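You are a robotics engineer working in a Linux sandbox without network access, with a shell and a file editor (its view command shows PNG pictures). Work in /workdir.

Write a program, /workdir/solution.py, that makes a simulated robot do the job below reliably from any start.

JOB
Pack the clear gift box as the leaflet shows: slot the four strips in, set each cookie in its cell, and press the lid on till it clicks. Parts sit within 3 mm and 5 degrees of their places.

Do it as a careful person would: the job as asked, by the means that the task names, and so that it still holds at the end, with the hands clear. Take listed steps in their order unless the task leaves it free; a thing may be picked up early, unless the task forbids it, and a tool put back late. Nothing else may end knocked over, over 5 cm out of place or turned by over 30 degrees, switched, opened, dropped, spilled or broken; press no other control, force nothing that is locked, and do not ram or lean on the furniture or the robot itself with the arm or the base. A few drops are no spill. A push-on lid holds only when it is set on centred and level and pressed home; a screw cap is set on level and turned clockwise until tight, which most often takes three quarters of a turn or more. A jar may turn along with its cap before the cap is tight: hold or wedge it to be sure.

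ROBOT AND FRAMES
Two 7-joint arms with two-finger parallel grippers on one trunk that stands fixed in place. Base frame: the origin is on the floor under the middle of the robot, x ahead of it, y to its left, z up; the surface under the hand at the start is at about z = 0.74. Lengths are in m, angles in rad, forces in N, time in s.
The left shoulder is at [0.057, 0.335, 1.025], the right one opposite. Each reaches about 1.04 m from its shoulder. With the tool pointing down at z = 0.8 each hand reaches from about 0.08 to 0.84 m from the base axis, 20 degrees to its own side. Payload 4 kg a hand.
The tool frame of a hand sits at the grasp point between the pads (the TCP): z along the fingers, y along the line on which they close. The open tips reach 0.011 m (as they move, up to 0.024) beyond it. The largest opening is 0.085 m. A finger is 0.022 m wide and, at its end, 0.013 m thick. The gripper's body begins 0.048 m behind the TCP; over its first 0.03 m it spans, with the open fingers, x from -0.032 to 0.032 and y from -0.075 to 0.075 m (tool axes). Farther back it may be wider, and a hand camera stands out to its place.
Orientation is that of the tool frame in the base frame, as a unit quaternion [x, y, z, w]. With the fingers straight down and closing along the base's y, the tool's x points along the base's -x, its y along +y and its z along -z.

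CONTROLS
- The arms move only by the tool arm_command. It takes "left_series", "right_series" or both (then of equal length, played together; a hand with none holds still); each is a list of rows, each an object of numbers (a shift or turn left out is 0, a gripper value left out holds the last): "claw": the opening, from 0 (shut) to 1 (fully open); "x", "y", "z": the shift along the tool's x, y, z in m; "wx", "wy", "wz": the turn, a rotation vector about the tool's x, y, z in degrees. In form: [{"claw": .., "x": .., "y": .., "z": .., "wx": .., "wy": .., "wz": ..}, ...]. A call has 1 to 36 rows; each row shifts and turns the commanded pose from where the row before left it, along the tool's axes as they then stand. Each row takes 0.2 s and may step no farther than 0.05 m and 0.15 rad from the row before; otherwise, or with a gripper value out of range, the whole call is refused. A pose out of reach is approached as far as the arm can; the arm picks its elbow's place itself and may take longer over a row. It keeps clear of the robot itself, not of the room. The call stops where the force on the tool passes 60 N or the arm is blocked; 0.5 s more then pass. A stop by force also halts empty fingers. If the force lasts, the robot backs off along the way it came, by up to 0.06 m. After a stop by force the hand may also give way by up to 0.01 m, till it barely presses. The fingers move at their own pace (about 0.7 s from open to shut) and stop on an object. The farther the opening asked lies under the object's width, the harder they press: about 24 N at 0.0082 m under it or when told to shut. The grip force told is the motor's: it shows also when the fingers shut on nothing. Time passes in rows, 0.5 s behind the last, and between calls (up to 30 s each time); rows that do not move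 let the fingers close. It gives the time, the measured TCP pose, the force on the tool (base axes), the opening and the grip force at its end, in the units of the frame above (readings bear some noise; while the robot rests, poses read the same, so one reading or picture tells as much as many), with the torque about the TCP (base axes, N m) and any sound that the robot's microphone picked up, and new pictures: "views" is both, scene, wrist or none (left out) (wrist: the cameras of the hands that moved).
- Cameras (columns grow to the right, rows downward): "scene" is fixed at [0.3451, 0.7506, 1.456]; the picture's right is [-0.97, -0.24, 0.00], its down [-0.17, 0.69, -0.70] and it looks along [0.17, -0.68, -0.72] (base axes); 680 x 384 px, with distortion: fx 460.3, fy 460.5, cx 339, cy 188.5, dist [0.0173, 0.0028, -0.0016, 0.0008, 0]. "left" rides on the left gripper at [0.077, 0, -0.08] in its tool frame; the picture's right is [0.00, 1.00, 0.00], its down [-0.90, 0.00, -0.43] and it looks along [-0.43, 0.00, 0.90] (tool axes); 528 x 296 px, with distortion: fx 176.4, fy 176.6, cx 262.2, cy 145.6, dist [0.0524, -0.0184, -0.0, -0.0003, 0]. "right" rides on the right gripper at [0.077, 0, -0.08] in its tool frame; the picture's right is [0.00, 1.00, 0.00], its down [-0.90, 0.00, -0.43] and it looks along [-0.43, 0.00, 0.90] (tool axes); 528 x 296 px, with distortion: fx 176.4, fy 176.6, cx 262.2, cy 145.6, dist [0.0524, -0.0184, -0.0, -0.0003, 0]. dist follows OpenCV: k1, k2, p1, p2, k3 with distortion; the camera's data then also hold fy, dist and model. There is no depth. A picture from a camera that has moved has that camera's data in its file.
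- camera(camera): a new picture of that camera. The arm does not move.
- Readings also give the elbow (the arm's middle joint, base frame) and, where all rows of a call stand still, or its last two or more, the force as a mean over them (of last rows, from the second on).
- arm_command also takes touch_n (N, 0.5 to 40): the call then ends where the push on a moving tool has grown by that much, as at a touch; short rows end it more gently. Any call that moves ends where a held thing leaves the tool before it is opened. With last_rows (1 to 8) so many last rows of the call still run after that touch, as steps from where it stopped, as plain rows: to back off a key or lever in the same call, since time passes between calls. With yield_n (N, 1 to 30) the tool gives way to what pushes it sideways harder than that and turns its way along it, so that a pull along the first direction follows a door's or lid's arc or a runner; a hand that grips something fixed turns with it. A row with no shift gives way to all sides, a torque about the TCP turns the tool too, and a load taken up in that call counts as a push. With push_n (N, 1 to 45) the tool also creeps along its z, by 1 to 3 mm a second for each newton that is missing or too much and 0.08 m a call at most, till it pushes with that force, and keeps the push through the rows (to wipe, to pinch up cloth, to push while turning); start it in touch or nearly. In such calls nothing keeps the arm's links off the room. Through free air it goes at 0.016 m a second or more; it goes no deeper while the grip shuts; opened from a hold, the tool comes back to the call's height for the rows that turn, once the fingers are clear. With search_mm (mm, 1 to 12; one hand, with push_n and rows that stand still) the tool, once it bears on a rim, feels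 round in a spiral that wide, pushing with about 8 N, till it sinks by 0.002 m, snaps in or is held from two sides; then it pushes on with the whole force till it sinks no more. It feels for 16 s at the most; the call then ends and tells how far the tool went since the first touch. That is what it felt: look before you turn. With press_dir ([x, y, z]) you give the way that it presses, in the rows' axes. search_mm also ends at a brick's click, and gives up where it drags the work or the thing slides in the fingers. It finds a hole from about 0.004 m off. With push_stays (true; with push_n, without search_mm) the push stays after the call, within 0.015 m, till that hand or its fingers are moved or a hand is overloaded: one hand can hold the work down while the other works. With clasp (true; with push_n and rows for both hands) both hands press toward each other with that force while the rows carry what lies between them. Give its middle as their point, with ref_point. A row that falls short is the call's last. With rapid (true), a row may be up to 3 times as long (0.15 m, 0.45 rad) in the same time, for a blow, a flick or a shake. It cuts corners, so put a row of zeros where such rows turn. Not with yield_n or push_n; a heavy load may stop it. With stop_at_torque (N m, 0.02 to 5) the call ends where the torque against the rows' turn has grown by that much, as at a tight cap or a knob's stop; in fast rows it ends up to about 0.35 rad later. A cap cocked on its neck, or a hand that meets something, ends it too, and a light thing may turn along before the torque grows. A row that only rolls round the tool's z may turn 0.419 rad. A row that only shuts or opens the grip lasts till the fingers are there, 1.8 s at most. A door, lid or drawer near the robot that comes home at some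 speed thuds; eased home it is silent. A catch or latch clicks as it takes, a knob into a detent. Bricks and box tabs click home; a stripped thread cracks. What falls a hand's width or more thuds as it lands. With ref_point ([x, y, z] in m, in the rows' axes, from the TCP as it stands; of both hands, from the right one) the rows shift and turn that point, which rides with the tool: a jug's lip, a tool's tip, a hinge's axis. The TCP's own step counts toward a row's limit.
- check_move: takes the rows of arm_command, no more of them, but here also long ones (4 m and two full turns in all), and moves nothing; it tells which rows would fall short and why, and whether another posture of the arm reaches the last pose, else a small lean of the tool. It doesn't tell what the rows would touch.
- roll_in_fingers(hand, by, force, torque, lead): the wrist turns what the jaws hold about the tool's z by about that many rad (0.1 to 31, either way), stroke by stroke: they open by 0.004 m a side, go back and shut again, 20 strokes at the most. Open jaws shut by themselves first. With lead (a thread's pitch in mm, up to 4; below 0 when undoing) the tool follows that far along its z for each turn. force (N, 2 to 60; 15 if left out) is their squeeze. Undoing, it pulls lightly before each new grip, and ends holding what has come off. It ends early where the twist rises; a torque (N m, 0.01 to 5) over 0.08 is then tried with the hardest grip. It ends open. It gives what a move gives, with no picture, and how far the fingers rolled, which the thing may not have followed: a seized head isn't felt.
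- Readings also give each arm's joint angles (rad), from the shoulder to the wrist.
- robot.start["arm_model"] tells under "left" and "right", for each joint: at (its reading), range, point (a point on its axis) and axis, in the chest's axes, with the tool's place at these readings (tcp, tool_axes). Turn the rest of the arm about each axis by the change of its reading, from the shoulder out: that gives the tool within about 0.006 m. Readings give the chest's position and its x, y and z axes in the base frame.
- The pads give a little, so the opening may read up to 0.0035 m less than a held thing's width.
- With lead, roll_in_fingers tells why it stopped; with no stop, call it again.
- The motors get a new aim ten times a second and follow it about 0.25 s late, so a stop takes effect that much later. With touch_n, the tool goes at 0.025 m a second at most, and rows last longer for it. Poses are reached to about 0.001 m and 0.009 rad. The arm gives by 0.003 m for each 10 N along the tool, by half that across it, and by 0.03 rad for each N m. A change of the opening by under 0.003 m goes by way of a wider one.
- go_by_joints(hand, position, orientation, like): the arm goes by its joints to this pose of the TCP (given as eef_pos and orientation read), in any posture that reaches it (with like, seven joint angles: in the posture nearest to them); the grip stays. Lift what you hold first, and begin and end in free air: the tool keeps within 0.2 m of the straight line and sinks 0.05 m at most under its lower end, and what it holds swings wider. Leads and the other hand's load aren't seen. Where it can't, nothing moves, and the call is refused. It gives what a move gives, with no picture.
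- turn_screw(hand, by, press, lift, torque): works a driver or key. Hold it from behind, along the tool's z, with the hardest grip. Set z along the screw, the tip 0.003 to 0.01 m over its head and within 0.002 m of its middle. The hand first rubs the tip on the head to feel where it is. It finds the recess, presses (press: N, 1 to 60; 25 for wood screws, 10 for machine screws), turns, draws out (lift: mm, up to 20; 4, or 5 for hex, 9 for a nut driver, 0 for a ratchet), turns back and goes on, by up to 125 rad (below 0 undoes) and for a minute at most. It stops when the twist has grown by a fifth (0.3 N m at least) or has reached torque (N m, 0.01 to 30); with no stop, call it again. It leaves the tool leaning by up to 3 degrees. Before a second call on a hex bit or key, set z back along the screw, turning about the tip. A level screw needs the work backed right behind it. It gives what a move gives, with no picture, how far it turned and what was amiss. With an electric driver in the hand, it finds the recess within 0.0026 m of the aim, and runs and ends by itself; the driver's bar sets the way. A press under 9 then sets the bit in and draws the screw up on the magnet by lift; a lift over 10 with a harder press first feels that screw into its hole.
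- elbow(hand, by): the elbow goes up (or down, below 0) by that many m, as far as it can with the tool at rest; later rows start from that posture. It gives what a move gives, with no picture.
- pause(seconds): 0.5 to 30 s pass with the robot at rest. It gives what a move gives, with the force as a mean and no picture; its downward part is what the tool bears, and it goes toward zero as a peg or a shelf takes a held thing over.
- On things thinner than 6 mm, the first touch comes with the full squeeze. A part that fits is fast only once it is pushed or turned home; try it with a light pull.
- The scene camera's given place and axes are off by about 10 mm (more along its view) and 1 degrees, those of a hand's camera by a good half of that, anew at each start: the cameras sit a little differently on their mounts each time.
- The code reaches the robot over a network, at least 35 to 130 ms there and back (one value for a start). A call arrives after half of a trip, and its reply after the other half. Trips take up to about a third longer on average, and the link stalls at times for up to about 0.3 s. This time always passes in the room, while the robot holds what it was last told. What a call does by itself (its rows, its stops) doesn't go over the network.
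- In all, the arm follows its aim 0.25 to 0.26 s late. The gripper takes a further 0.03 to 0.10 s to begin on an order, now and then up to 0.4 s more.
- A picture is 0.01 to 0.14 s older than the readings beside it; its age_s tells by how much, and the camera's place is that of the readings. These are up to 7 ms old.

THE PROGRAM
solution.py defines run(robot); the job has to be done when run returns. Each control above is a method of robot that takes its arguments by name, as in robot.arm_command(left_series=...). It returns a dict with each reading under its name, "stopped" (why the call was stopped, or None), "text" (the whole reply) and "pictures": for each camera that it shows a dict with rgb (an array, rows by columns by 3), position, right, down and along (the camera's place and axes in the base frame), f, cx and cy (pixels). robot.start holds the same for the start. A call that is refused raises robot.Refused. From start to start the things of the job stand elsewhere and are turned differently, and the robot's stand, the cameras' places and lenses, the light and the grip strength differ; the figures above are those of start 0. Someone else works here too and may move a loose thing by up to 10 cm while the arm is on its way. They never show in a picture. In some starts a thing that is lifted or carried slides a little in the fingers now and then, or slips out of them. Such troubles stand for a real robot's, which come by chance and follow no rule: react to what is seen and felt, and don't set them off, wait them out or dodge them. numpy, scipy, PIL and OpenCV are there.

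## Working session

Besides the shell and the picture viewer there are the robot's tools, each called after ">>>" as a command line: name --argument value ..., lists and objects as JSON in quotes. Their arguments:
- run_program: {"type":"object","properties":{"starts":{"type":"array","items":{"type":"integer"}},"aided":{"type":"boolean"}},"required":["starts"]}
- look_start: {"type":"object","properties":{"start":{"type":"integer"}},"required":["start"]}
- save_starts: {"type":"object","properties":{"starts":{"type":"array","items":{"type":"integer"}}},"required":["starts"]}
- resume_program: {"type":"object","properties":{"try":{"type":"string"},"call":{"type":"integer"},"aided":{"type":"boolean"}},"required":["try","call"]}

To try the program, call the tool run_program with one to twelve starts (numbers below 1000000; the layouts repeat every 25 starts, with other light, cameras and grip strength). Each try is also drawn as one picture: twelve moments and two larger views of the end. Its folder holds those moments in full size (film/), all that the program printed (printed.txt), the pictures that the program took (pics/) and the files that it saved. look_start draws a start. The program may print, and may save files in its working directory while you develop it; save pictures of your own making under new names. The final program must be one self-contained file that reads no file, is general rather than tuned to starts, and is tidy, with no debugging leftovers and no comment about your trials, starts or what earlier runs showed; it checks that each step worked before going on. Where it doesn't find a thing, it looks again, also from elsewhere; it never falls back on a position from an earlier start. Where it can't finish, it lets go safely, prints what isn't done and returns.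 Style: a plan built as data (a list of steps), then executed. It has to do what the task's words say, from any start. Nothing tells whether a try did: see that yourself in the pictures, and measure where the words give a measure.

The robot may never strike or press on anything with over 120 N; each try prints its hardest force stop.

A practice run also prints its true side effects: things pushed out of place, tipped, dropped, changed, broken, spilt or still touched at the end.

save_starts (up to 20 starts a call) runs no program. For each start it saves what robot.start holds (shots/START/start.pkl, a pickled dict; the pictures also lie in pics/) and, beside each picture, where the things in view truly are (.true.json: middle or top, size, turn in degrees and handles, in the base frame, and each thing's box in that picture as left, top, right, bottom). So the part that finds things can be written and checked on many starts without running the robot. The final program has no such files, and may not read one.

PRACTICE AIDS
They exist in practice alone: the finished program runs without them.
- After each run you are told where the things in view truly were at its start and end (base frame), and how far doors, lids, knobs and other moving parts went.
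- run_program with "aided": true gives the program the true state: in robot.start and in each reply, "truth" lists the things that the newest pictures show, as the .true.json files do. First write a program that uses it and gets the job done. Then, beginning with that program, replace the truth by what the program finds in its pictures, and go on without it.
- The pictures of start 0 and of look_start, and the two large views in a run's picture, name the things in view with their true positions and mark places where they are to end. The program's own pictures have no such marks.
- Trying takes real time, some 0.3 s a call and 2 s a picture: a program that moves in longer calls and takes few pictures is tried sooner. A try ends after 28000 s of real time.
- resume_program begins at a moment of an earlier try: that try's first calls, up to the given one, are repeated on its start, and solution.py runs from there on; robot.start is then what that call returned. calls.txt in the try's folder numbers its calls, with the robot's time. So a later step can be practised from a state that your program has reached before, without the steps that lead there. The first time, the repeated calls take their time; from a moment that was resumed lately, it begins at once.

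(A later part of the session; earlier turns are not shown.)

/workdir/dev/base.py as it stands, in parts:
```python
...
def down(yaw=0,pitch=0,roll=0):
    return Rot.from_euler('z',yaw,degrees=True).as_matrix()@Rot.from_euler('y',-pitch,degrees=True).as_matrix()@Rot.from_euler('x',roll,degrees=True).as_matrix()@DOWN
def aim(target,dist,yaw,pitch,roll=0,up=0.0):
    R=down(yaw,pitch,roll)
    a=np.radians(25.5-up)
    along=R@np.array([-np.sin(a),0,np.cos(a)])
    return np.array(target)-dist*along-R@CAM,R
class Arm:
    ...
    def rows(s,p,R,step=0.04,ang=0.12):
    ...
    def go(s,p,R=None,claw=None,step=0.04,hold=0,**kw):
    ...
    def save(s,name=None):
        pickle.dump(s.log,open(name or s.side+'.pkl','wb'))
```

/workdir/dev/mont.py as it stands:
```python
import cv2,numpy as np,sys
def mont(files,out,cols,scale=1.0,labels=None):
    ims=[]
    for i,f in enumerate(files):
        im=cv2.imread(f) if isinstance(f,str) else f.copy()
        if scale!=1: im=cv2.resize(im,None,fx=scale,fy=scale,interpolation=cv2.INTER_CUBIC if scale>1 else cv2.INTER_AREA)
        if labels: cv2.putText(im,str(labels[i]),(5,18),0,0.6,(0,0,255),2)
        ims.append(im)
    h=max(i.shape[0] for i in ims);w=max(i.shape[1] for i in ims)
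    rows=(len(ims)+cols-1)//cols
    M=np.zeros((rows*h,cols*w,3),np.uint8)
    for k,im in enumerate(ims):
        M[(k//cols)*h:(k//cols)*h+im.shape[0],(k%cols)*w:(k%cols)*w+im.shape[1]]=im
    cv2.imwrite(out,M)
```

>>> run_program --starts '[0]'

```text
start 0: the program ran to its end; ended at 132 s after 112 calls; force stops 0; side effects: none; picture: runs/006_start0/film.png
truly, at the start (base frame, m): clear gift box middle [0.453, 0.119, 0.758], turned -87.0 degrees; red divider strip middle [0.632, 0.225, 0.76], turned -72.0 degrees; red divider strip middle [0.664, 0.235, 0.76], turned -72.0 degrees; red divider strip middle [0.695, 0.245, 0.76], turned -72.0 degrees; red divider strip middle [0.727, 0.255, 0.76], turned -72.0 degrees; white sugar cookie middle [0.371, -0.147, 0.753], turned -7.0 degrees; yellow pineapple cookie middle [0.556, -0.184, 0.753], turned 94.0 degrees; yellow pineapple cookie middle [0.568, -0.008, 0.757], turned -157.0 degrees; yellow pineapple cookie middle [0.686, 0.074, 0.753], turned -41.0 degrees; yellow pineapple cookie middle [0.622, 0.092, 0.753], turned 75.0 degrees; brown cocoa cookie middle [0.447, -0.039, 0.757], turned 90.0 degrees; brown cocoa cookie middle [0.435, -0.188, 0.753], turned -86.0 degrees; brown cocoa cookie middle [0.692, -0.021, 0.757], turned 144.0 degrees; brown cocoa cookie middle [0.78, -0.119, 0.753], turned -171.0 degrees; clear square lid middle [0.495, 0.342, 0.76], turned 2.0 degrees; blue grooved ring middle [0.533, -0.281, 0.765], turned -90.0 degrees
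truly, at the end (base frame, m): 
.24  0.08  0.16] None F [ 0.5 -0.4 -0.8] w 0.0351 t 96.5 []
left go [0.622 0.092 0.85 ] e [-0.2 -0.1  1.1] deg [-0.32  0.16  0.08] None F [-0.7  0.2 -0.7] w 0.0351 t 97.6 []
left go [0.5  0.15 1.  ] e [0.  0.  2.3] deg [-0.24  0.08  0.08] None F [ 0.5 -0.2 -0.2] w 0.0351 t 99.6 []
right go [0.5    0.0994 1.0639] e [ -39.4 -150.4  -53.4] deg [-34.05  -1.08  -1.31] None F [ 0.2  0.  -0.8] w 0.0853 t 100.6 []
left go [0.5  0.15 1.  ] e [ 0.1 -0.1  0.2] deg [-0.23  0.    0.23] None F [ 0.2 -0.2  0. ] w 0.0351 t 104.2 []
right go [ 0.45 -0.3   1.  ] e [  8.5 225.2   9.1] deg [19.46 -1.55 -0.65] None F [0.5 0.2 0.6] w 0.0853 t 105.1 []
left go [0.622 0.092 0.85 ] e [-0.1 -1.2 -0.7] deg [-0.16  0.16  0.16] None F [-1.  -0.2  0.8] w 0.0351 t 108.5 []
left go [0.622 0.092 0.772] e [ 2.  -1.7 -0.8] deg [0.   0.16 0.  ] None F [-0.9  0.6  1.5] w 0.0351 t 109.5 []
left go [0.622 0.092 0.772] e [ 1.6 -0.5 -0.5] deg [-0.08  0.24  0.  ] None F [-0.7  0.1 -0.3] w 0.055 t 111.5 []
left go [0.622 0.092 0.85 ] e [ 2.1 -0.8  0.4] deg [-0.08  0.24  0.  ] None F [-0.1 -0.3 -0.8] w 0.055 t 112.6 []
left go [ 0.447 -0.039  0.85 ] e [51.  41.3  0.8] deg [-2.75  1.13  1.13] None F [ 4.7 11.8  0. ] w 0.055 t 114.2 []
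left go [ 0.447 -0.039  0.776] e [51.  41.  74.9] deg [-2.92  1.3   1.13] None F [ 5.3 11.8 -0.1] w 0.055 t 115.0 []
left go [0.498  0.002  0.8509] e [0.5 0.1 0.2] deg [ 0.09 -0.4   0.17] None F [ 4.9 11.5 -0.4] w 0.0275 t 117.1 []
left go [ 0.447 -0.039  0.85 ] e [51.6 41.1  1.1] deg [ 0.09 -0.4   0.17] None F [ 4.6 11.6  0. ] w 0.0275 t 118.1 []
left go [0.5  0.15 1.  ] e [ -3.5 -12.5   3.6] deg [ 2.59 -0.97 -1.22] None F [0.4 0.4 0.3] w 0.028 t 119.9 []
right go [0.5    0.0994 1.0639] e [ -35.8 -142.   -45.3] deg [-29.11  -0.53  -1.29] None F [-0.1  0.3  0.2] w 0.0855 t 121.0 []
left go [0.5  0.15 1.  ] e [-0.7 -1.7  0.9] deg [0.11 0.   0.  ] None F [0.6 0.  0.1] w 0.028 t 124.3 []
right go [ 0.45 -0.3   1.  ] e [ 10.3 221.3  14.8] deg [22.17 -1.3  -1.14] None F [ 1.2 -0.1 -0.7] w 0.0855 t 125.5 []
left go [ 0.447 -0.039  0.85 ] e [ 8.3 29.5 24.1] deg [ -3.49  -0.73 -13.07] None F [-2.1 14.4  6.8] w 0.028 t 128.7 []
left go [ 0.447 -0.039  0.776] e [ 8.3 29.6 97.4] deg [ -3.57  -0.65 -13.07] None F [-2.4 14.4  9.7] w 0.028 t 129.5 []
left go [ 0.4553 -0.0094  0.8734] e [-0.3  0.1  0. ] deg [-0.09 -0.06  0.32] None F [-3.3 14.3  8. ] w 0.055 t 131.5 []
left go [ 0.447 -0.039  0.85 ] e [ 8.  29.7 23.4] deg [-0.09 -0.06  0.32] None F [-2.4 15.4  8.7] w 0.055 t 132.3 []
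```

```bash
cd /workdir; cat runs/006_start0/printed.txt | sed 's/  */ /g' | head -32;  python3 -c "
import sys,pickle; sys.path.insert(0,'dev')
from mont import *
L=pickle.load(open('runs/006_start0/left.pkl','rb'))
R=pickle.load(open('runs/006_start0/right.pkl','rb'))
print([l['tag'] for l in L],[l['tag'] for l in R])
f=lambda L:[l['pic']['rgb'][:,:,::-1].copy() for l in L]
mont(f(L[12:22]),'dev/m1.png',3,1.25)
mont(f(R[7:]),'dev/m2.png',3,1.25)
"
```

```text
right go [0.4909 0.1537 0.8446] e [-17.7 0.5 21.5] deg [ -9.03 -17.99 -26.95] None F [ 0. 0. -0.3] w 0.0853 t 52.2 []
right go [0.4295 0.1425 0.871 ] e [-13. 9.1 -22.1] deg [ 6.71 -15.88 -35.25] None F [ 0.4 -0.1 -0.3] w 0.0853 t 55.5 []
right go [0.4081 0.119 0.8476] e [ 8.3 32.5 1.3] deg [ 16.63 -8.63 -78.56] None F [-0.6 0.1 -0.2] w 0.0853 t 56.4 []
right go [ 0.45 -0.2 1. ] e [ -9.5 70.5 -32.6] deg [-1.54 -3.97 1.54] None F [0. 0.9 0.3] w 0.0853 t 58.9 []
left go [0.632 0.225 0.85 ] e [ 0.1 -0.1 0. ] deg [ 0. 0. -0.02] None F [0.8 0.1 0.7] w 0.0212 t 63.0 []
left go [0.632 0.225 0.8 ] e [ 0.8 -0.4 0. ] deg [ 0. 0. -0.02] None F [ 1.1 0.3 -0.4] w 0.0212 t 64.1 []
left go [0.6314 0.2253 0.8 ] e [ 0.3 -0.8 0.6] deg [-0.09 0.07 -0.02] None F [-0.2 0.3 0.2] w 0.0212 t 64.9 []
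left go [0.6316 0.2257 0.7995] e [-0.2 -0. -0.2] deg [-0.09 0.07 -0.02] None F [ 0.4 0. -0.5] w 0.0212 t 65.7 []
left go [0.6321 0.2252 0.8001] e [-0.4 -0.8 -0.7] deg [-0.09 0.07 -0.02] None F [0. 0.2 0.6] w 0.0212 t 66.5 []
left go [0.632 0.225 0.78 ] e [-1.9 -0.9 -1.7] deg [ 0.07 0.09 -0.18] None F [-0.4 0.1 -0.4] w 0.0212 t 67.5 []
left go [0.6335 0.2257 0.7814] e [-1.4 -0.9 -1.3] deg [-0.09 0.07 -0.02] None F [-0.1 -0.2 -1. ] w 0.0212 t 68.3 []
left go [0.6335 0.2257 0.7814] e [-1.3 -1. -1. ] deg [-0.09 0.07 -0.02] None F [-0.2 0.6 0. ] w 0.0028 t 70.5 []
left go [0.632 0.225 0.83 ] e [ 0.6 -0.4 -1.2] deg [-0.09 0.07 -0.02] None F [ 0.2 0.4 -0.2] w 0.0028 t 72.2 []
left go [0.5 0.15 1. ] e [ 0.4 -0.1 -1.9] deg [ 0. -0.11 -0.23] None F [ 0.2 0. -0.7] w 0.0028 t 76.2 []
right go [0.5 0.0712 1.0739] e [ -46. -146.9 -79.4] deg [-42.16 -2.69 -1.3 ] None F [0.1 0.3 0.1] w 0.0853 t 77.4 []
left go [0.5 0.15 1. ] e [-0.7 -0.5 -1.2] deg [-0.16 0. 0.16] None F [-0.1 0.2 0. ] w 0.0028 t 80.9 []
right go [ 0.45 -0.2 1. ] e [ 0.6 103. -5.5] deg [10.87 -2.43 0.16] None F [ 0.4 0.5 -0.5] w 0.0853 t 81.8 []
left go [0.632 0.225 0.85 ] e [-1. 0.1 -0.6] deg [-0.04 -0.25 -0.18] None F [-0.8 -0.3 0. ] w 0.0028 t 83.8 []
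left go [0.632 0.225 0.8 ] e [-1.4 -1.6 -0.4] deg [-0.04 -0.25 -0.34] None F [0.7 0.1 0.6] w 0.0028 t 84.8 []
left go [0.6331 0.2263 0.8003] e [-1.6 -0.8 -0.3] deg [-0.07 -0.09 -0.18] None F [ 0.1 0. -0.7] w 0.0028 t 85.6 []
left go [0.6335 0.2259 0.8003] e [-0.7 -0.3 -0.9] deg [-0.04 -0.25 -0.18] None F [-0.6 0.1 -0.3] w 0.0028 t 86.4 []
left go [0.6329 0.2254 0.8008] e [ 0. 0.2 -0.9] deg [-0.04 -0.25 -0.18] None F [-0.3 -0.1 -0.6] w 0.0028 t 87.2 []
left go [0.632 0.225 0.78 ] e [-0.1 0.1 0.5] deg [ 0.03 -0.16 -0.18] stopped in row 5 (left hand): the force on the tool changed by as much as was asked; the commanded pose now lies on the row's line, as far along as the tool got F [-0.7 0.8 0.3] w 0.0028 t 89.1 []
left go [0.6319 0.2251 0.7805] e [ 0.4 -0.8 -0.1] deg [0. 0. 0.] None F [ 0.1 0.4 -0.2] w 0.02 t 90.9 []
left go [0.632 0.225 0.85 ] e [-1.1 1.1 0.6] deg [-0.07 -0.09 -0. ] None F [-1.4 -0.4 -1.7] w 0.02 t 92.0 []
left go [0.622 0.092 0.85 ] e [ 1.6 1.2 -1.9] deg [-0.08 0.08 0.16] None F [0.4 0.7 0.1] w 0.0559 t 93.4 []
left go [0.622 0.092 0.772] e [ 0.7 -0.1 0.2] deg [-0.24 0.08 0.16] None F [ 0.4 -0.6 0.2] w 0.0559 t 94.4 []
left go [0.622 0.092 0.772] e [ 0. -0.3 -0.2] deg [-0.24 0.08 0.16] None F [ 0.5 -0.4 -0.8] w 0.0351 t 96.5 []
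left go [0.622 0.092 0.85 ] e [-0.2 -0.1 1.1] deg [-0.32 0.16 0.08] None F [-0.7 0.2 -0.7] w 0.0351 t 97.6 []
left go [0.5 0.15 1. ] e [0. 0. 2.3] deg [-0.24 0.08 0.08] None F [ 0.5 -0.2 -0.2] w 0.0351 t 99.6 []
right go [0.5 0.0994 1.0639] e [ -39.4 -150.4 -53.4] deg [-34.05 -1.08 -1.31] None F [ 0.2 0. -0.8] w 0.0853 t 100.6 []
left go [0.5 0.15 1. ] e [ 0.1 -0.1 0.2] deg [-0.23 0. 0.23] None F [ 0.2 -0.2 0. ] w 0.0351 t 104.2 []
['box', 'box', 'box', 'box', 'box', 'box', 'box', 'box', 'box', 'box', 'box', 'box', 'boxnear', 'boxnear', 'boxnear', 'boxnear', 'overstrip', 'atstrip', 'gripstrip', 'heldstrip', 'atcookie', 'gripcookie', 'atcookie', 'gripcookie'] ['box', 'box', 'box', 'box', 'box', 'box', 'box', 'strip', 'strip', 'cookie', 'cookie', 'cookie', 'cookie']
```

View /workdir/dev/m1.png

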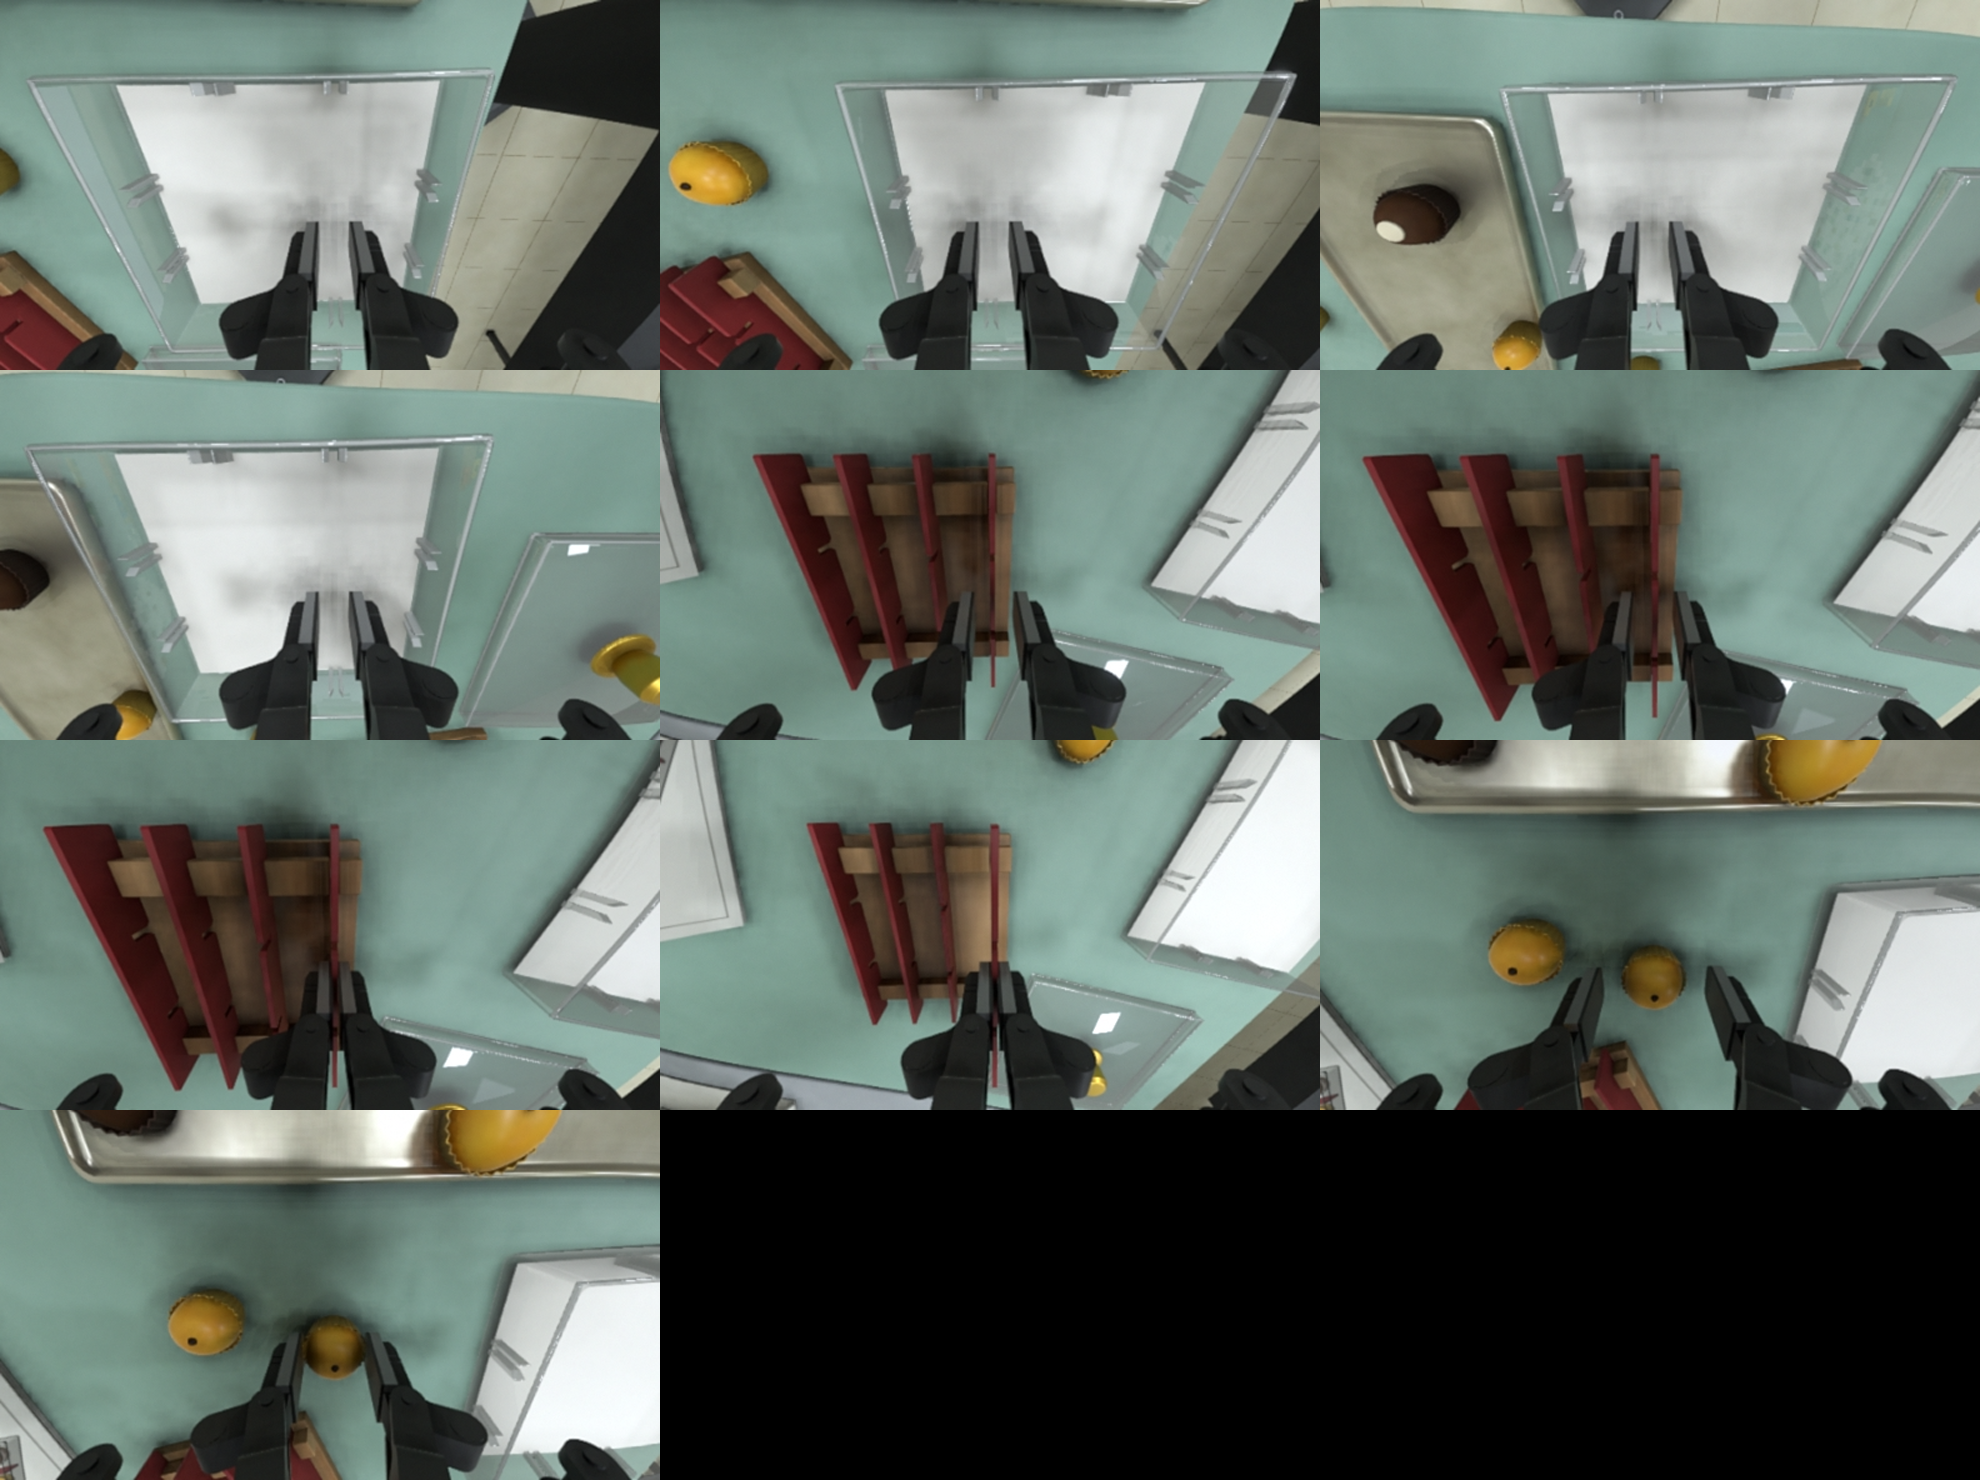

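View /workdir/dev/m2.png

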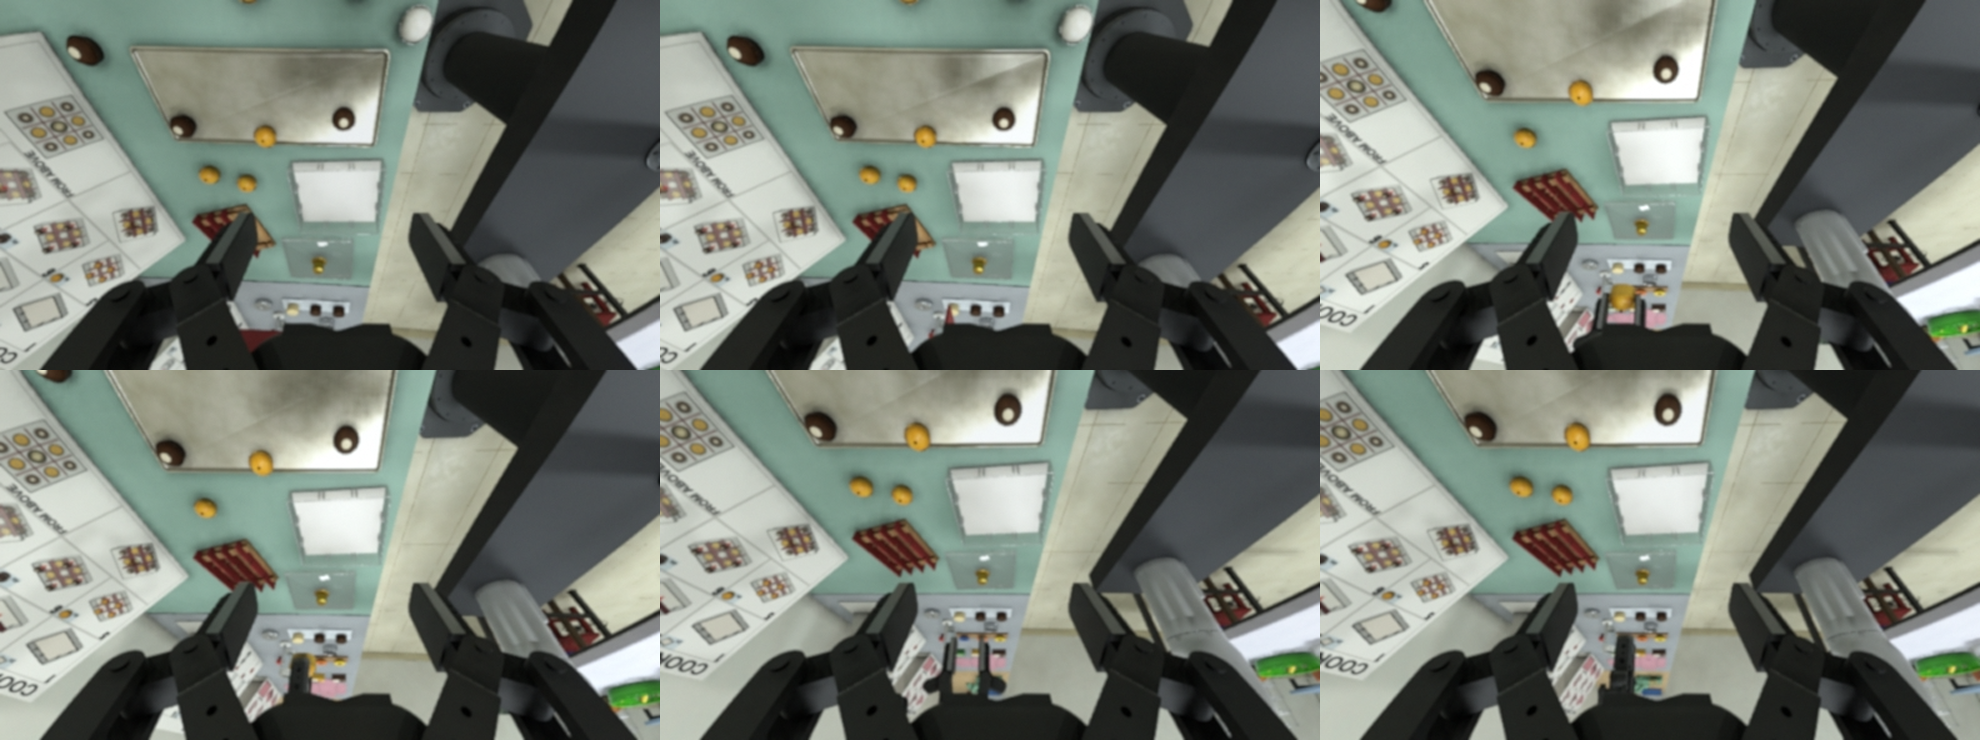

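```bash
cd /workdir; grep -n -E " (4[0-9]|5[0-9])\.[0-9] s" runs/006_start0/calls.txt | tr '\n' ';'; cat > dev/explore4.py <<'E'
def run(robot):
    L=Arm(robot,'left');Rr=Arm(robot,'right')
    B=np.array([0.453,0.119,0.745])
    print(robot.start['right_joint angles'],list(robot.start.keys()))
    for yaw,pitch,roll,d in [(90,-10,-20,.2),(135,-10,0,.22)]:
        p,R=aim(B,d,yaw,pitch,roll,up=8)
        print(robot.check_move(right_series=Rr.rows(p,R,1,3))['text'])
        r=Rr.go(p,R); print([l for l in r['text'].split('\n') if not l.startswith(('left_','chest'))])
    r=Rr.go([0.45,-0.3,1.0],down(90)); print([l for l in r['text'].split('\n') if not l.startswith(('left_','chest'))])
E
cat dev/base.py dev/explore4.py > solution.py
```

```text
37:37 40.5 s arm_command;38:38 42.4 s arm_command;39:39 45.5 s arm_command;40:40 45.6 s camera;41:41 47.2 s arm_command;42:42 47.3 s camera;43:43 50.9 s arm_command;44:44 51.0 s camera;45:45 52.2 s arm_command;46:46 52.3 s camera;47:47 54.3 s arm_command;48:48 54.5 s camera;49:49 55.5 s arm_command;50:50 55.6 s camera;51:51 56.4 s arm_command;52:52 56.5 s camera;53:53 58.9 s arm_command;
```

>>> resume_program --try "runs/006_start0" --call 46

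```text
start 0: the program ran to its end; ended at 58 s after 5 calls; force stops 0; side effects: none; picture: runs/007_start0/film.png
truly, at the start (base frame, m): clear gift box middle [0.453, 0.119, 0.758], turned -87.0 degrees; red divider strip middle [0.632, 0.225, 0.76], turned -72.0 degrees; red divider strip middle [0.664, 0.235, 0.76], turned -72.0 degrees; red divider strip middle [0.695, 0.245, 0.76], turned -72.0 degrees; red divider strip middle [0.727, 0.255, 0.76], turned -72.0 degrees; white sugar cookie middle [0.371, -0.147, 0.753], turned -7.0 degrees; yellow pineapple cookie middle [0.556, -0.184, 0.753], turned 94.0 degrees; yellow pineapple cookie middle [0.568, -0.008, 0.757], turned -157.0 degrees; yellow pineapple cookie middle [0.686, 0.074, 0.753], turned -41.0 degrees; yellow pineapple cookie middle [0.622, 0.092, 0.753], turned 75.0 degrees; brown cocoa cookie middle [0.447, -0.039, 0.757], turned 90.0 degrees; brown cocoa cookie middle [0.435, -0.188, 0.753], turned -86.0 degrees; brown cocoa cookie middle [0.692, -0.021, 0.757], turned 144.0 degrees; brown cocoa cookie middle [0.78, -0.119, 0.753], turned -171.0 degrees; clear square lid middle [0.495, 0.342, 0.76], turned 2.0 degrees; blue grooved ring middle [0.533, -0.281, 0.765], turned -90.0 degrees
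truly, at the end (base frame, m): clear gift box middle [0.453, 0.119, 0.758], turned -87.0 degrees; red divider strip middle [0.632, 0.225, 0.76], turned -72.0 degrees; red divider strip middle [0.664, 0.235, 0.76], turned -72.0 degrees; red divider strip middle [0.695, 0.245, 0.76], turned -72.0 degrees; red divider strip middle [0.727, 0.255, 0.76], turned -72.0 degrees; white sugar cookie middle [0.371, -0.147, 0.753], turned -7.0 degrees; yellow pineapple cookie middle [0.556, -0.184, 0.753], turned 94.0 degrees; yellow pineapple cookie middle [0.568, -0.008, 0.757], turned -157.0 degrees; yellow pineapple cookie middle [0.686, 0.074, 0.753], turned -41.0 degrees; yellow pineapple cookie middle [0.622, 0.092, 0.753], turned 75.0 degrees; brown cocoa cookie middle [0.447, -0.039, 0.757], turned 90.0 degrees; brown cocoa cookie middle [0.435, -0.188, 0.753], turned -86.0 degrees; brown cocoa cookie middle [0.692, -0.021, 0.757], turned 144.0 degrees; brown cocoa cookie middle [0.78, -0.119, 0.753], turned -171.0 degrees; clear square lid middle [0.495, 0.342, 0.76], turned 2.0 degrees; yellow fluted disc middle [0.447, -0.281, 0.761], turned -90.0 degrees
os', 'left_orientation', 'left_wrist_force', 'left_wrist_torque', 'left_grip_width', 'left_finger_force', 'left_joint angles', 'left_elbow', 'right_eef_pos', 'right_orientation', 'right_wrist_force', 'right_wrist_torque', 'right_grip_width', 'right_finger_force', 'right_joint angles', 'right_elbow', 'chest position', 'chest axes', 'taken', 'pictures', 'arm_model']
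every row is in reach
right go [0.4151 0.1537 0.8446] e [ 0.5 -0.6  0.2] deg [0.06 0.07 0.3 ] None F [-0.2  0.7  0.5] w 0.0853 t 54.0 []
['time: 54.0', 'right_eef_pos: [0.4156, 0.1531, 0.8448]', 'right_orientation: [0.706, -0.681, 0.182, -0.062]', 'right_wrist_force: [-0.2, 0.7, 0.5]', 'right_wrist_torque: [0.03, 0.05, -0.05]', 'right_grip_width: 0.0853', 'right_finger_force: 0.1', 'right_joint angles: [0.635, 1.281, -1.374, 1.227, 1.531, 1.737, 2.943]', 'right_elbow: [0.3927, -0.1004, 1.1519]', "right joints allow a turn about the tool's z of: [6.109, 0.0]"]
right hand would fall short: row 1 (row 1: joint 7 at its end (1 is at the shoulder); short by 0.027 m and 0.681 rad; another posture of the arm reaches the last pose)
right go [0.4295 0.1425 0.871 ] e [-11.3   7.5 -21.7] deg [  6.83 -15.72 -35.75] None F [ 0.1 -0.6  0.2] w 0.0853 t 55.1 []
['time: 55.1', 'right_eef_pos: [0.4182, 0.15, 0.8493]', 'right_orientation: [0.74, -0.649, 0.167, -0.049]', 'right_wrist_force: [0.1, -0.6, 0.2]', 'right_wrist_torque: [0.03, 0.0, 0.02]', 'right_grip_width: 0.0853', 'right_finger_force: 0.1', 'right_joint angles: [0.602, 1.302, -1.442, 1.23, 1.55, 1.759, 3.054]', 'right_elbow: [0.3985, -0.1091, 1.1425]', 'right hand out of reach, approached as far as the arm can: row 2 (row 2: joint 7 at its end (1 is at the shoulder); short by 0.003 m and 0.122 rad)', "right joints allow a turn about the tool's z of: [6.109, 0.0]"]
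right go [ 0.45 -0.3   1.  ] e [ -9.8 143.2 -47.6] deg [-3.   -5.59  2.11] None F [ 0.5 -0.1  0.2] w 0.0853 t 57.5 []
['time: 57.5', 'right_eef_pos: [0.4402, -0.1568, 0.9524]', 'right_orientation: [0.719, -0.693, 0.053, -0.016]', 'right_wrist_force: [0.5, -0.1, 0.2]', 'right_wrist_torque: [0.01, 0.01, 0.01]', 'right_grip_width: 0.0853', 'right_finger_force: 0.1', 'right_joint angles: [-0.195, 1.333, -2.063, 1.785, 1.306, 2.044, 3.067]', 'right_elbow: [0.4594, -0.4222, 1.1331]', 'right hand out of reach, approached as far as the arm can: row 9 (row 9: joint 6, 7 at its end (1 is at the shoulder); short by 0.031 m and 0.017 rad)', "right joints allow a turn about the tool's z of: [6.283, 0.0]"]
```

```bash
cd /workdir; cat > dev/vis.py <<'E'
import numpy as np, cv2, pickle
from scipy.spatial.transform import Rotation as Rot
from scipy.optimize import least_squares
from scipy.ndimage import map_coordinates
np.set_printoptions(precision=4,suppress=True,linewidth=200)
def campose(pic,m):
    R=np.array([pic['right'],pic['down'],pic['along']]).T
    u,_,vt=np.linalg.svd(R);R=u@vt
    return pic['position']+R@m[:3], R@Rot.from_rotvec(m[3:6]).as_matrix()
def project(pic,m,P):
    c,R=campose(pic,m)
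    q=(np.asarray(P)-c)@R
    x=q[...,0]/q[...,2];y=q[...,1]/q[...,2]
    k1,k2,p1,p2,k3=pic['dist'];r2=x*x+y*y
    g=1+k1*r2+k2*r2*r2+k3*r2**3
    xd=x*g+2*p1*x*y+p2*(r2+2*x*x);yd=y*g+p1*(r2+2*y*y)+2*p2*x*y
    return np.stack([pic['f']*xd+pic['cx'],pic['fy']*yd+pic['cy']],-1)
def rays(pic,m,uv):
    c,R=campose(pic,m)
    K=np.array([[pic['f'],0,pic['cx']],[0,pic['fy'],pic['cy']],[0,0,1]])
    n=cv2.undistortPointsIter(np.asarray(uv,float).reshape(-1,1,2),K,np.array(pic['dist'],float),None,None,(3,30,1e-9)).reshape(-1,2)
    d=np.c_[n,np.ones(len(n))]@R.T
    return c,d
def onplane(pic,m,uv,z):
    c,d=rays(pic,m,uv)
    return c+d*((z-c[2])/d[:,2])[:,None]
def ortho(pic,m,O,U,V,ur,vr,res):
    u=np.arange(ur[0],ur[1],res);v=np.arange(vr[0],vr[1],res)
    P=np.array(O)+u[None,:,None]*np.array(U)+v[:,None,None]*np.array(V)
    uv=project(pic,m,P).astype(np.float32)
    return cv2.remap(pic['rgb'][:,:,::-1],uv[...,0],uv[...,1],cv2.INTER_CUBIC)
E
cat > dev/ba1.py <<'E'
from vis import *
L=pickle.load(open('../runs/006_start0/left.pkl','rb'))
Rg=pickle.load(open('../runs/006_start0/right.pkl','rb'))
for l in L[:6]+Rg[:3]:
    c,R=campose(l['pic'],np.zeros(6))
    print(l['R'].T@(c-l['p']),np.degrees(Rot.from_matrix(l['R'].T@R).as_rotvec()))
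views=[(0,l['pic']) for l in L if l['tag'] in('box',)]+[(1,l['pic']) for l in Rg if l['tag']=='box']
def edges(x,t):
    cx,cy,z,yaw,h,h2=x[12:18]
    out=[]
    for k in range(4):
        a=yaw+k*np.pi/2
        n=np.array([np.cos(a),np.sin(a),0]);d=np.array([-n[1],n[0],0])
        out.append((np.array([cx,cy,z])+n*(h if k%2 else h2)+t[:,None]*d,n))
    return out
x=np.r_[np.zeros(12),0.453,0.119,0.743,np.radians(3),0.077,0.077]
t=np.r_[np.linspace(-.068,-.04,8),np.linspace(-.012,.012,7),np.linspace(.04,.068,8)]
for rng in [14,8,4,2.5,2.5]:
    obs=[]
    for vi,(k,pic) in enumerate(views):
        g=pic['rgb'].astype(float);g=cv2.GaussianBlur(g[...,0],(0,0),0.6)
        for e,(P,n) in enumerate(edges(x,t)):
            m=x[6*k:6*k+6]
            uv=project(pic,m,P);tan=project(pic,m,P+1e-4*np.array([-n[1],n[0],0]))-uv
            tan/=np.linalg.norm(tan,axis=1)[:,None];nn=np.c_[tan[:,1],-tan[:,0]]
            nn*=np.sign(((project(pic,m,P+1e-4*n)-uv)*nn).sum(1))[:,None]
            s=np.arange(-rng,rng+.01,.125)
            S=uv[:,None]+s[None,:,None]*nn[:,None]
            f=lambda d:map_coordinates(g,[S[...,1]+d*nn[:,None,1],S[...,0]+d*nn[:,None,0]],order=1,mode='nearest')
            a,b=f(-1),f(1)
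            G=a-b
            j=G.argmax(1)
            for i in range(len(t)):
                if G[i,j[i]]>20 and 0<j[i]<len(s)-1 and f(2.5)[i,j[i]]>65 and 3<uv[i,0]<524 and 3<uv[i,1]<292:
                    w=np.maximum(G[i]-0.6*G[i,j[i]],0)*(abs(s-s[j[i]])<2)
                    obs.append((vi,e,t[i],*(uv[i]+(w@s)/w.sum()*nn[i]),*nn[i]))
    obs=np.array(obs)
    def res(x):
        r=np.zeros(len(obs))
        for vi,(k,pic) in enumerate(views):
            for e in range(4):
                I=(obs[:,0]==vi)&(obs[:,1]==e)
                if not I.any(): continue
                P=edges(x,obs[I,2])[e][0]
                r[I]=((project(pic,x[6*k:6*k+6],P)-obs[I,3:5])*obs[I,5:7]).sum(1)
        return r
    sol=least_squares(res,x,loss='soft_l1' if rng>4 else 'cauchy',f_scale=0.3,x_scale=1e-3);x=sol.x
    r=res(x);print(len(obs),np.median(abs(r)),x[:3]*1e3,np.degrees(x[3:6]),x[6:9]*1e3,np.degrees(x[9:12]),x[12:15]*1000,np.degrees(x[15]),x[16:]*1000)
for vi,(k,pic) in enumerate(views):
    c,_=campose(pic,x[6*k:6*k+6])
    print(vi,k,[ (round(float(np.median(r[(obs[:,0]==vi)&(obs[:,1]==e)])),2) if ((obs[:,0]==vi)&(obs[:,1]==e)).any() else None,int((c-edges(x,t)[e][0][0])@edges(x,t)[e][1]*1000)) for e in range(4)])
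np.save('x006.npy',x)
E
cd dev; python3 ba1.py
```

```text
[ 0.0776  0.0006 -0.0799] [-19.9854 -20.0771  88.4912]
[ 0.0773  0.0007 -0.0809] [-19.9507 -20.0894  88.4213]
[ 0.0774  0.0009 -0.081 ] [-19.9394 -20.0095  88.5862]
[ 0.0764  0.0008 -0.0807] [-19.8295 -19.9823  88.4786]
[ 0.0764 -0.0001 -0.0806] [-20.0104 -19.9737  88.485 ]
[ 0.0759 -0.0001 -0.08  ] [-20.0608 -19.8737  88.4057]
[ 0.0758  0.0002 -0.0794] [-19.8869 -19.952   88.3604]
[ 0.0759  0.0008 -0.0792] [-19.9886 -20.113   88.5345]
[ 0.0761 -0.001  -0.0796] [-19.9802 -19.9847  88.3692]
1732 0.1742104359771357 [-2.4231 -3.835   0.5313] [ 0.2325 -0.1932  0.7705] [ -2.7488   5.7736 -10.5209] [-0.5269  0.0821  0.2738] [452.4303 119.367  745.2147] 3.206895672650816 [77.2054 77.1446]
1740 0.17429651927746873 [-2.4064 -3.75    0.571 ] [ 0.2445 -0.2026  0.7089] [ -2.6597   5.6526 -10.5571] [-0.5624  0.081   0.203 ] [452.4281 119.3548 745.2109] 3.266490989852143 [77.1952 77.1285]
1740 0.15048448003432446 [-2.373  -3.9285  0.5473] [ 0.191  -0.2014  0.7008] [ -1.5308   7.2312 -10.1014] [-0.2623 -0.1766  0.0848] [452.3632 119.4132 745.2133] 3.270137437762947 [77.1638 77.1439]
1725 0.14795603682393318 [-2.3813 -3.9833  0.4855] [ 0.1756 -0.2002  0.715 ] [ -1.389    7.3756 -10.1078] [-0.2342 -0.2116  0.0887] [452.3524 119.4206 745.2338] 3.2530718157804532 [77.1687 77.1644]
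1723 0.14745839869132105 [-2.3797 -3.9883  0.4901] [ 0.1747 -0.2005  0.7155] [ -1.3796   7.3963 -10.0963] [-0.2291 -0.2136  0.0881] [452.3521 119.4208 745.2305] 3.2525876397331954 [77.1676 77.164 ]
0 0 [(0.23, -90), (0.16, -79), (-0.25, -64), (-0.14, -74)]
1 0 [(-0.06, -130), (0.02, -76), (0.11, -23), (-0.25, -78)]
2 0 [(0.31, -188), (-0.18, -72), (-0.02, 33), (0.14, -82)]
3 0 [(-0.0, -84), (0.12, -87), (0.0, -70), (-0.05, -66)]
4 0 [(-0.05, -75), (0.08, -89), (-0.01, -79), (-0.06, -64)]
5 0 [(0.2, -12), (-0.01, -113), (0.04, -141), (0.13, -41)]
6 0 [(0.08, -140), (-0.1, -104), (-0.13, -13), (0.06, -49)]
7 0 [(0.29, -80), (0.01, -162), (-0.36, -73), (0.82, 7)]
8 0 [(0.04, -52), (-0.02, -99), (-0.15, -101), (-0.08, -54)]
9 0 [(0.43, -64), (-0.2, -75), (-0.49, -90), (0.23, -78)]
10 0 [(-0.22, -22), (-0.06, -77), (0.27, -131), (0.02, -76)]
11 0 [(-0.02, -60), (-0.03, -74), (0.02, -94), (0.04, -79)]
12 1 [(-1.35, -81), (-0.27, -77), (1.63, -73), (0.06, -77)]
13 1 [(-0.55, -183), (-0.12, -73), (2.18, 29), (-0.0, -80)]
14 1 [(-0.8, -82), (-0.01, -83), (0.74, -72), (0.01, -71)]
15 1 [(-0.55, -80), (-0.07, -85), (0.57, -73), (0.17, -68)]
16 1 [(-0.02, -144), (0.11, -97), (0.15, -9), (0.02, -56)]
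17 1 [(0.1, -132), (0.33, -100), (-0.09, -21), (-0.26, -53)]
18 1 [(-0.04, -132), (0.37, -101), (0.11, -22), (-0.31, -53)]
```

```bash
cd /workdir/dev; cat > ba2.py <<'E'
import sys
from vis import *
L=pickle.load(open('../runs/006_start0/left.pkl','rb'))
Rg=pickle.load(open('../runs/006_start0/right.pkl','rb'))
mode=sys.argv[1]
a=np.radians(25.5)
M=np.array([[0,1,0],[-np.cos(a),0,-np.sin(a)],[-np.sin(a),0,np.cos(a)]]).T
for l in L+Rg:
    pic=l['pic'];c,R=campose(pic,np.zeros(6))
    if mode=='show': print(l['tag'],(l['R'].T@(c-l['p'])*1000).round(1),np.degrees(Rot.from_matrix(M.T@l['R'].T@R).as_rotvec()).round(2),pic['age_s'],((c-R@M.T@[.077,0,-.08]-l['p'])*1000).round(1))
    if mode in('tcp','avg'):
        w=1 if mode=='tcp' else .5
        R2=R@Rot.from_rotvec(w*Rot.from_matrix(R.T@l['R']@M).as_rotvec()).as_matrix()
        pic['position']=c+w*(l['p']+l['R']@[.077,0,-.08]-c)
        pic['right'],pic['down'],pic['along']=R2.T
if mode!='show':
    src=open('ba1.py').read()
    src=src[src.index('views='):].replace("np.save('x006.npy',x)","")
    exec(src)
E
python3 ba2.py show; python3 ba2.py tcp | tail -20;  python3 ba2.py avg | tail -20
```

```text
box [ 77.6   0.6 -79.9] [-0.04 -0.08  0.1 ] 0.03 [-0.6  0.4  0.1]
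box [ 77.3   0.7 -80.9] [-0.03 -0.1   0.03] 0.042 [-0.3  0.5  0.9]
box [ 77.4   0.9 -81. ] [ 0.04 -0.09  0.19] 0.02 [-0.7  0.6  0.8]
box [ 76.4   0.8 -80.7] [ 0.12 -0.11  0.06] 0.024 [0.  0.8 0.4]
box [ 76.4  -0.1 -80.6] [ 0.01 -0.    0.11] 0.018 [0.1 0.7 0.4]
box [ 75.9  -0.1 -80. ] [0.04 0.11 0.05] 0.026 [-0.1  1.  -0.3]
box [ 76.2   0.2 -80.7] [-0.02 -0.01  0.09] 0.043 [-0.4  0.9  0.5]
box [ 75.8   0.5 -80.3] [ 0.07 -0.05  0.1 ] 0.043 [-0.3  1.   0.4]
box [ 76.5  -0.8 -80.5] [0.03 0.06 0.12] 0.024 [0.2 1.  0.3]
box [ 76.1  -1.  -80.1] [ 0.04  0.17 -0.03] 0.028 [-0.8  0.6 -0.2]
box [ 77.1  -1.3 -80.3] [0.02 0.08 0.07] 0.03 [0.1 1.2 0.2]
box [ 77.1  -0.7 -80.1] [-0.09 -0.03  0.07] 0.042 [-0.1  0.8  0.2]
boxnear [ 75.9   0.1 -80.1] [ 0.05 -0.    0.06] 0.019 [-0.1  1.   0. ]
boxnear [ 76.1   0.3 -80.7] [0.06 0.01 0.04] 0.045 [-0.3  0.8  0.6]
boxnear [ 77.    0.8 -80.5] [ 0.02 -0.06 -0.06] 0.024 [-0.   0.7  0.5]
boxnear [ 77.5   0.7 -80.6] [ 0.01 -0.06 -0.07] 0.026 [-0.5  0.6  0.6]
overstrip [ 76.1  -0.3 -80.3] [-0.04 -0.    0.06] 0.017 [0.1 1.  0.4]
atstrip [ 76.3  -0.4 -80.6] [-0.02 -0.01  0.07] 0.016 [0.2 0.9 0.6]
gripstrip [ 76.1  -0.3 -80.5] [-0.02 -0.03  0.07] 0.034 [0.1 1.  0.5]
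heldstrip [ 76.   -0.1 -80.3] [ 0.   -0.02  0.04] 0.033 [-0.2  1.   0.3]
atcookie [ 76.1   1.1 -80.1] [ 0.04 -0.    0.15] 0.026 [-1.   0.8  0. ]
gripcookie [ 75.9   0.5 -80.6] [ 0.06 -0.03  0.13] 0.03 [-0.4  1.   0.5]
atcookie [ 76.3   0.2 -80.7] [ 0.04 -0.02  0.04] 0.04 [-0.2  0.6  0.6]
gripcookie [ 75.8   0.2 -81. ] [0.09 0.08 0.1 ] 0.014 [-0.3  1.1  0.8]
box [ 75.8   0.2 -79.4] [ 0.1  -0.03 -0.04] 0.03 [ 0.8  0.2 -1. ]
box [ 75.9   0.8 -79.2] [-0.06 -0.11  0.14] 0.019 [ 1.3  0.5 -0.4]
box [ 76.1  -1.  -79.6] [ 0.02 -0.   -0.01] 0.042 [ 1.2  0.1 -0.6]
box [ 76.   -0.7 -79.3] [ 0.03 -0.01  0.08] 0.04 [ 1.   0.2 -0.9]
box [ 76.3  -1.3 -79.1] [ 0.08 -0.02  0.03] 0.027 [ 1.6  0.5 -0.5]
box [ 76.9  -1.  -79.1] [-0.    0.05  0.06] 0.038 [ 1.1  0.1 -0.6]
box [ 76.8  -1.1 -79.1] [0.09 0.04 0.11] 0.027 [ 1.3  0.2 -0.6]
strip [ 76.5  -1.3 -79.3] [ 0.11  0.06 -0.06] 0.039 [ 1.2  0.5 -0.7]
strip [ 76.7  -1.2 -79.3] [ 0.12  0.02 -0.08] 0.028 [ 1.1  0.3 -0.7]
cookie [ 76.8  -1.  -79.3] [ 0.06 -0.06 -0.  ] 0.046 [ 1.2  0.3 -0.7]
cookie [ 77.2  -0.9 -79.2] [ 0.04 -0.11 -0.01] 0.031 [ 1.2  0.1 -0.8]
cookie [ 77.3  -1.  -79.6] [ 0.03 -0.01  0.03] 0.019 [ 1.  -0.1 -0.5]
cookie [ 77.4  -1.  -79.6] [ 0.   -0.03  0.02] 0.037 [ 1.  -0.2 -0.5]
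1743 0.1337373931913164 [-2.6782 -4.0406 -0.7362] [ 0.1206 -0.1615  0.6779] [ -2.3336   4.9388 -10.522 ] [-0.6775 -0.1908  0.0351] [452.5793 118.6767 745.1107] 3.3994605550542034 [77.5086 77.521 ]
0 0 [(-0.13, -90), (-0.21, -79), (-0.09, -64), (-0.09, -75)]
1 0 [(0.23, -131), (-0.02, -76), (-0.02, -23), (0.13, -78)]
2 0 [(0.28, -189), (0.09, -72), (0.37, 34), (0.19, -82)]
3 0 [(0.07, -84), (0.01, -88), (0.02, -70), (0.16, -66)]
4 0 [(0.02, -75), (0.04, -90), (-0.08, -79), (-0.03, -64)]
5 0 [(-0.16, -12), (-0.1, -114), (0.06, -142), (-0.36, -40)]
6 0 [(-0.11, -141), (0.07, -105), (0.2, -13), (-0.24, -49)]
7 0 [(-0.05, -80), (0.09, -163), (-0.1, -74), (0.17, 8)]
8 0 [(0.2, -53), (-0.13, -100), (-0.25, -101), (0.05, -54)]
9 0 [(-0.33, -63), (-0.92, -75), (-0.29, -91), (0.55, -79)]
10 0 [(0.07, -22), (-0.28, -78), (-0.09, -132), (-0.18, -76)]
11 0 [(-0.09, -60), (-0.03, -74), (0.15, -94), (0.1, -80)]
12 1 [(-0.4, -85), (-0.18, -77), (0.3, -69), (-0.08, -77)]
13 1 [(0.48, -187), (0.65, -74), (0.12, 32), (-0.21, -80)]
14 1 [(-0.1, -84), (0.19, -85), (-0.03, -70), (-0.14, -69)]
15 1 [(-0.11, -83), (0.09, -88), (-0.03, -71), (-0.09, -66)]
16 1 [(0.43, -145), (0.04, -100), (-0.5, -9), (-0.01, -54)]
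17 1 [(0.03, -133), (0.05, -102), (-0.03, -21), (-0.04, -52)]
18 1 [(0.03, -132), (-0.05, -103), (0.0, -22), (0.12, -51)]
1743 0.11527904138750915 [-2.5425 -4.0333  0.0434] [ 0.1532 -0.1903  0.7676] [ -2.4292   6.1992 -10.1803] [-0.4245 -0.0745  0.1734] [452.4815 119.0234 745.0916] 3.2531945423237403 [77.3081 77.2887]
0 0 [(0.06, -90), (-0.03, -79), (-0.22, -64), (-0.1, -74)]
1 0 [(0.07, -130), (-0.02, -76), (0.02, -23), (-0.03, -78)]
2 0 [(0.29, -188), (-0.06, -72), (0.17, 34), (0.19, -82)]
3 0 [(0.05, -84), (0.06, -87), (-0.02, -70), (0.07, -66)]
4 0 [(-0.03, -75), (0.05, -90), (-0.07, -79), (-0.03, -64)]
5 0 [(0.04, -12), (-0.05, -113), (0.02, -142), (-0.08, -41)]
6 0 [(-0.05, -140), (-0.05, -105), (0.05, -13), (-0.06, -49)]
7 0 [(0.12, -80), (0.03, -162), (-0.26, -74), (0.6, 8)]
8 0 [(0.11, -53), (-0.09, -99), (-0.21, -101), (0.01, -55)]
9 0 [(0.04, -63), (-0.59, -75), (-0.4, -90), (0.47, -79)]
10 0 [(-0.08, -22), (-0.19, -77), (0.07, -131), (-0.03, -76)]
11 0 [(-0.07, -60), (-0.05, -74), (0.08, -94), (0.09, -80)]
12 1 [(-0.87, -83), (-0.28, -77), (0.91, -71), (0.09, -76)]
13 1 [(-0.03, -185), (0.24, -74), (1.39, 31), (-0.08, -79)]
14 1 [(-0.38, -82), (0.07, -84), (0.23, -71), (-0.05, -70)]
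15 1 [(-0.26, -81), (-0.0, -87), (0.15, -73), (0.05, -67)]
16 1 [(0.24, -144), (0.08, -98), (-0.15, -9), (-0.05, -55)]
17 1 [(0.09, -132), (0.2, -101), (-0.09, -22), (-0.19, -52)]
18 1 [(0.01, -131), (0.15, -102), (0.06, -22), (-0.16, -52)]
```

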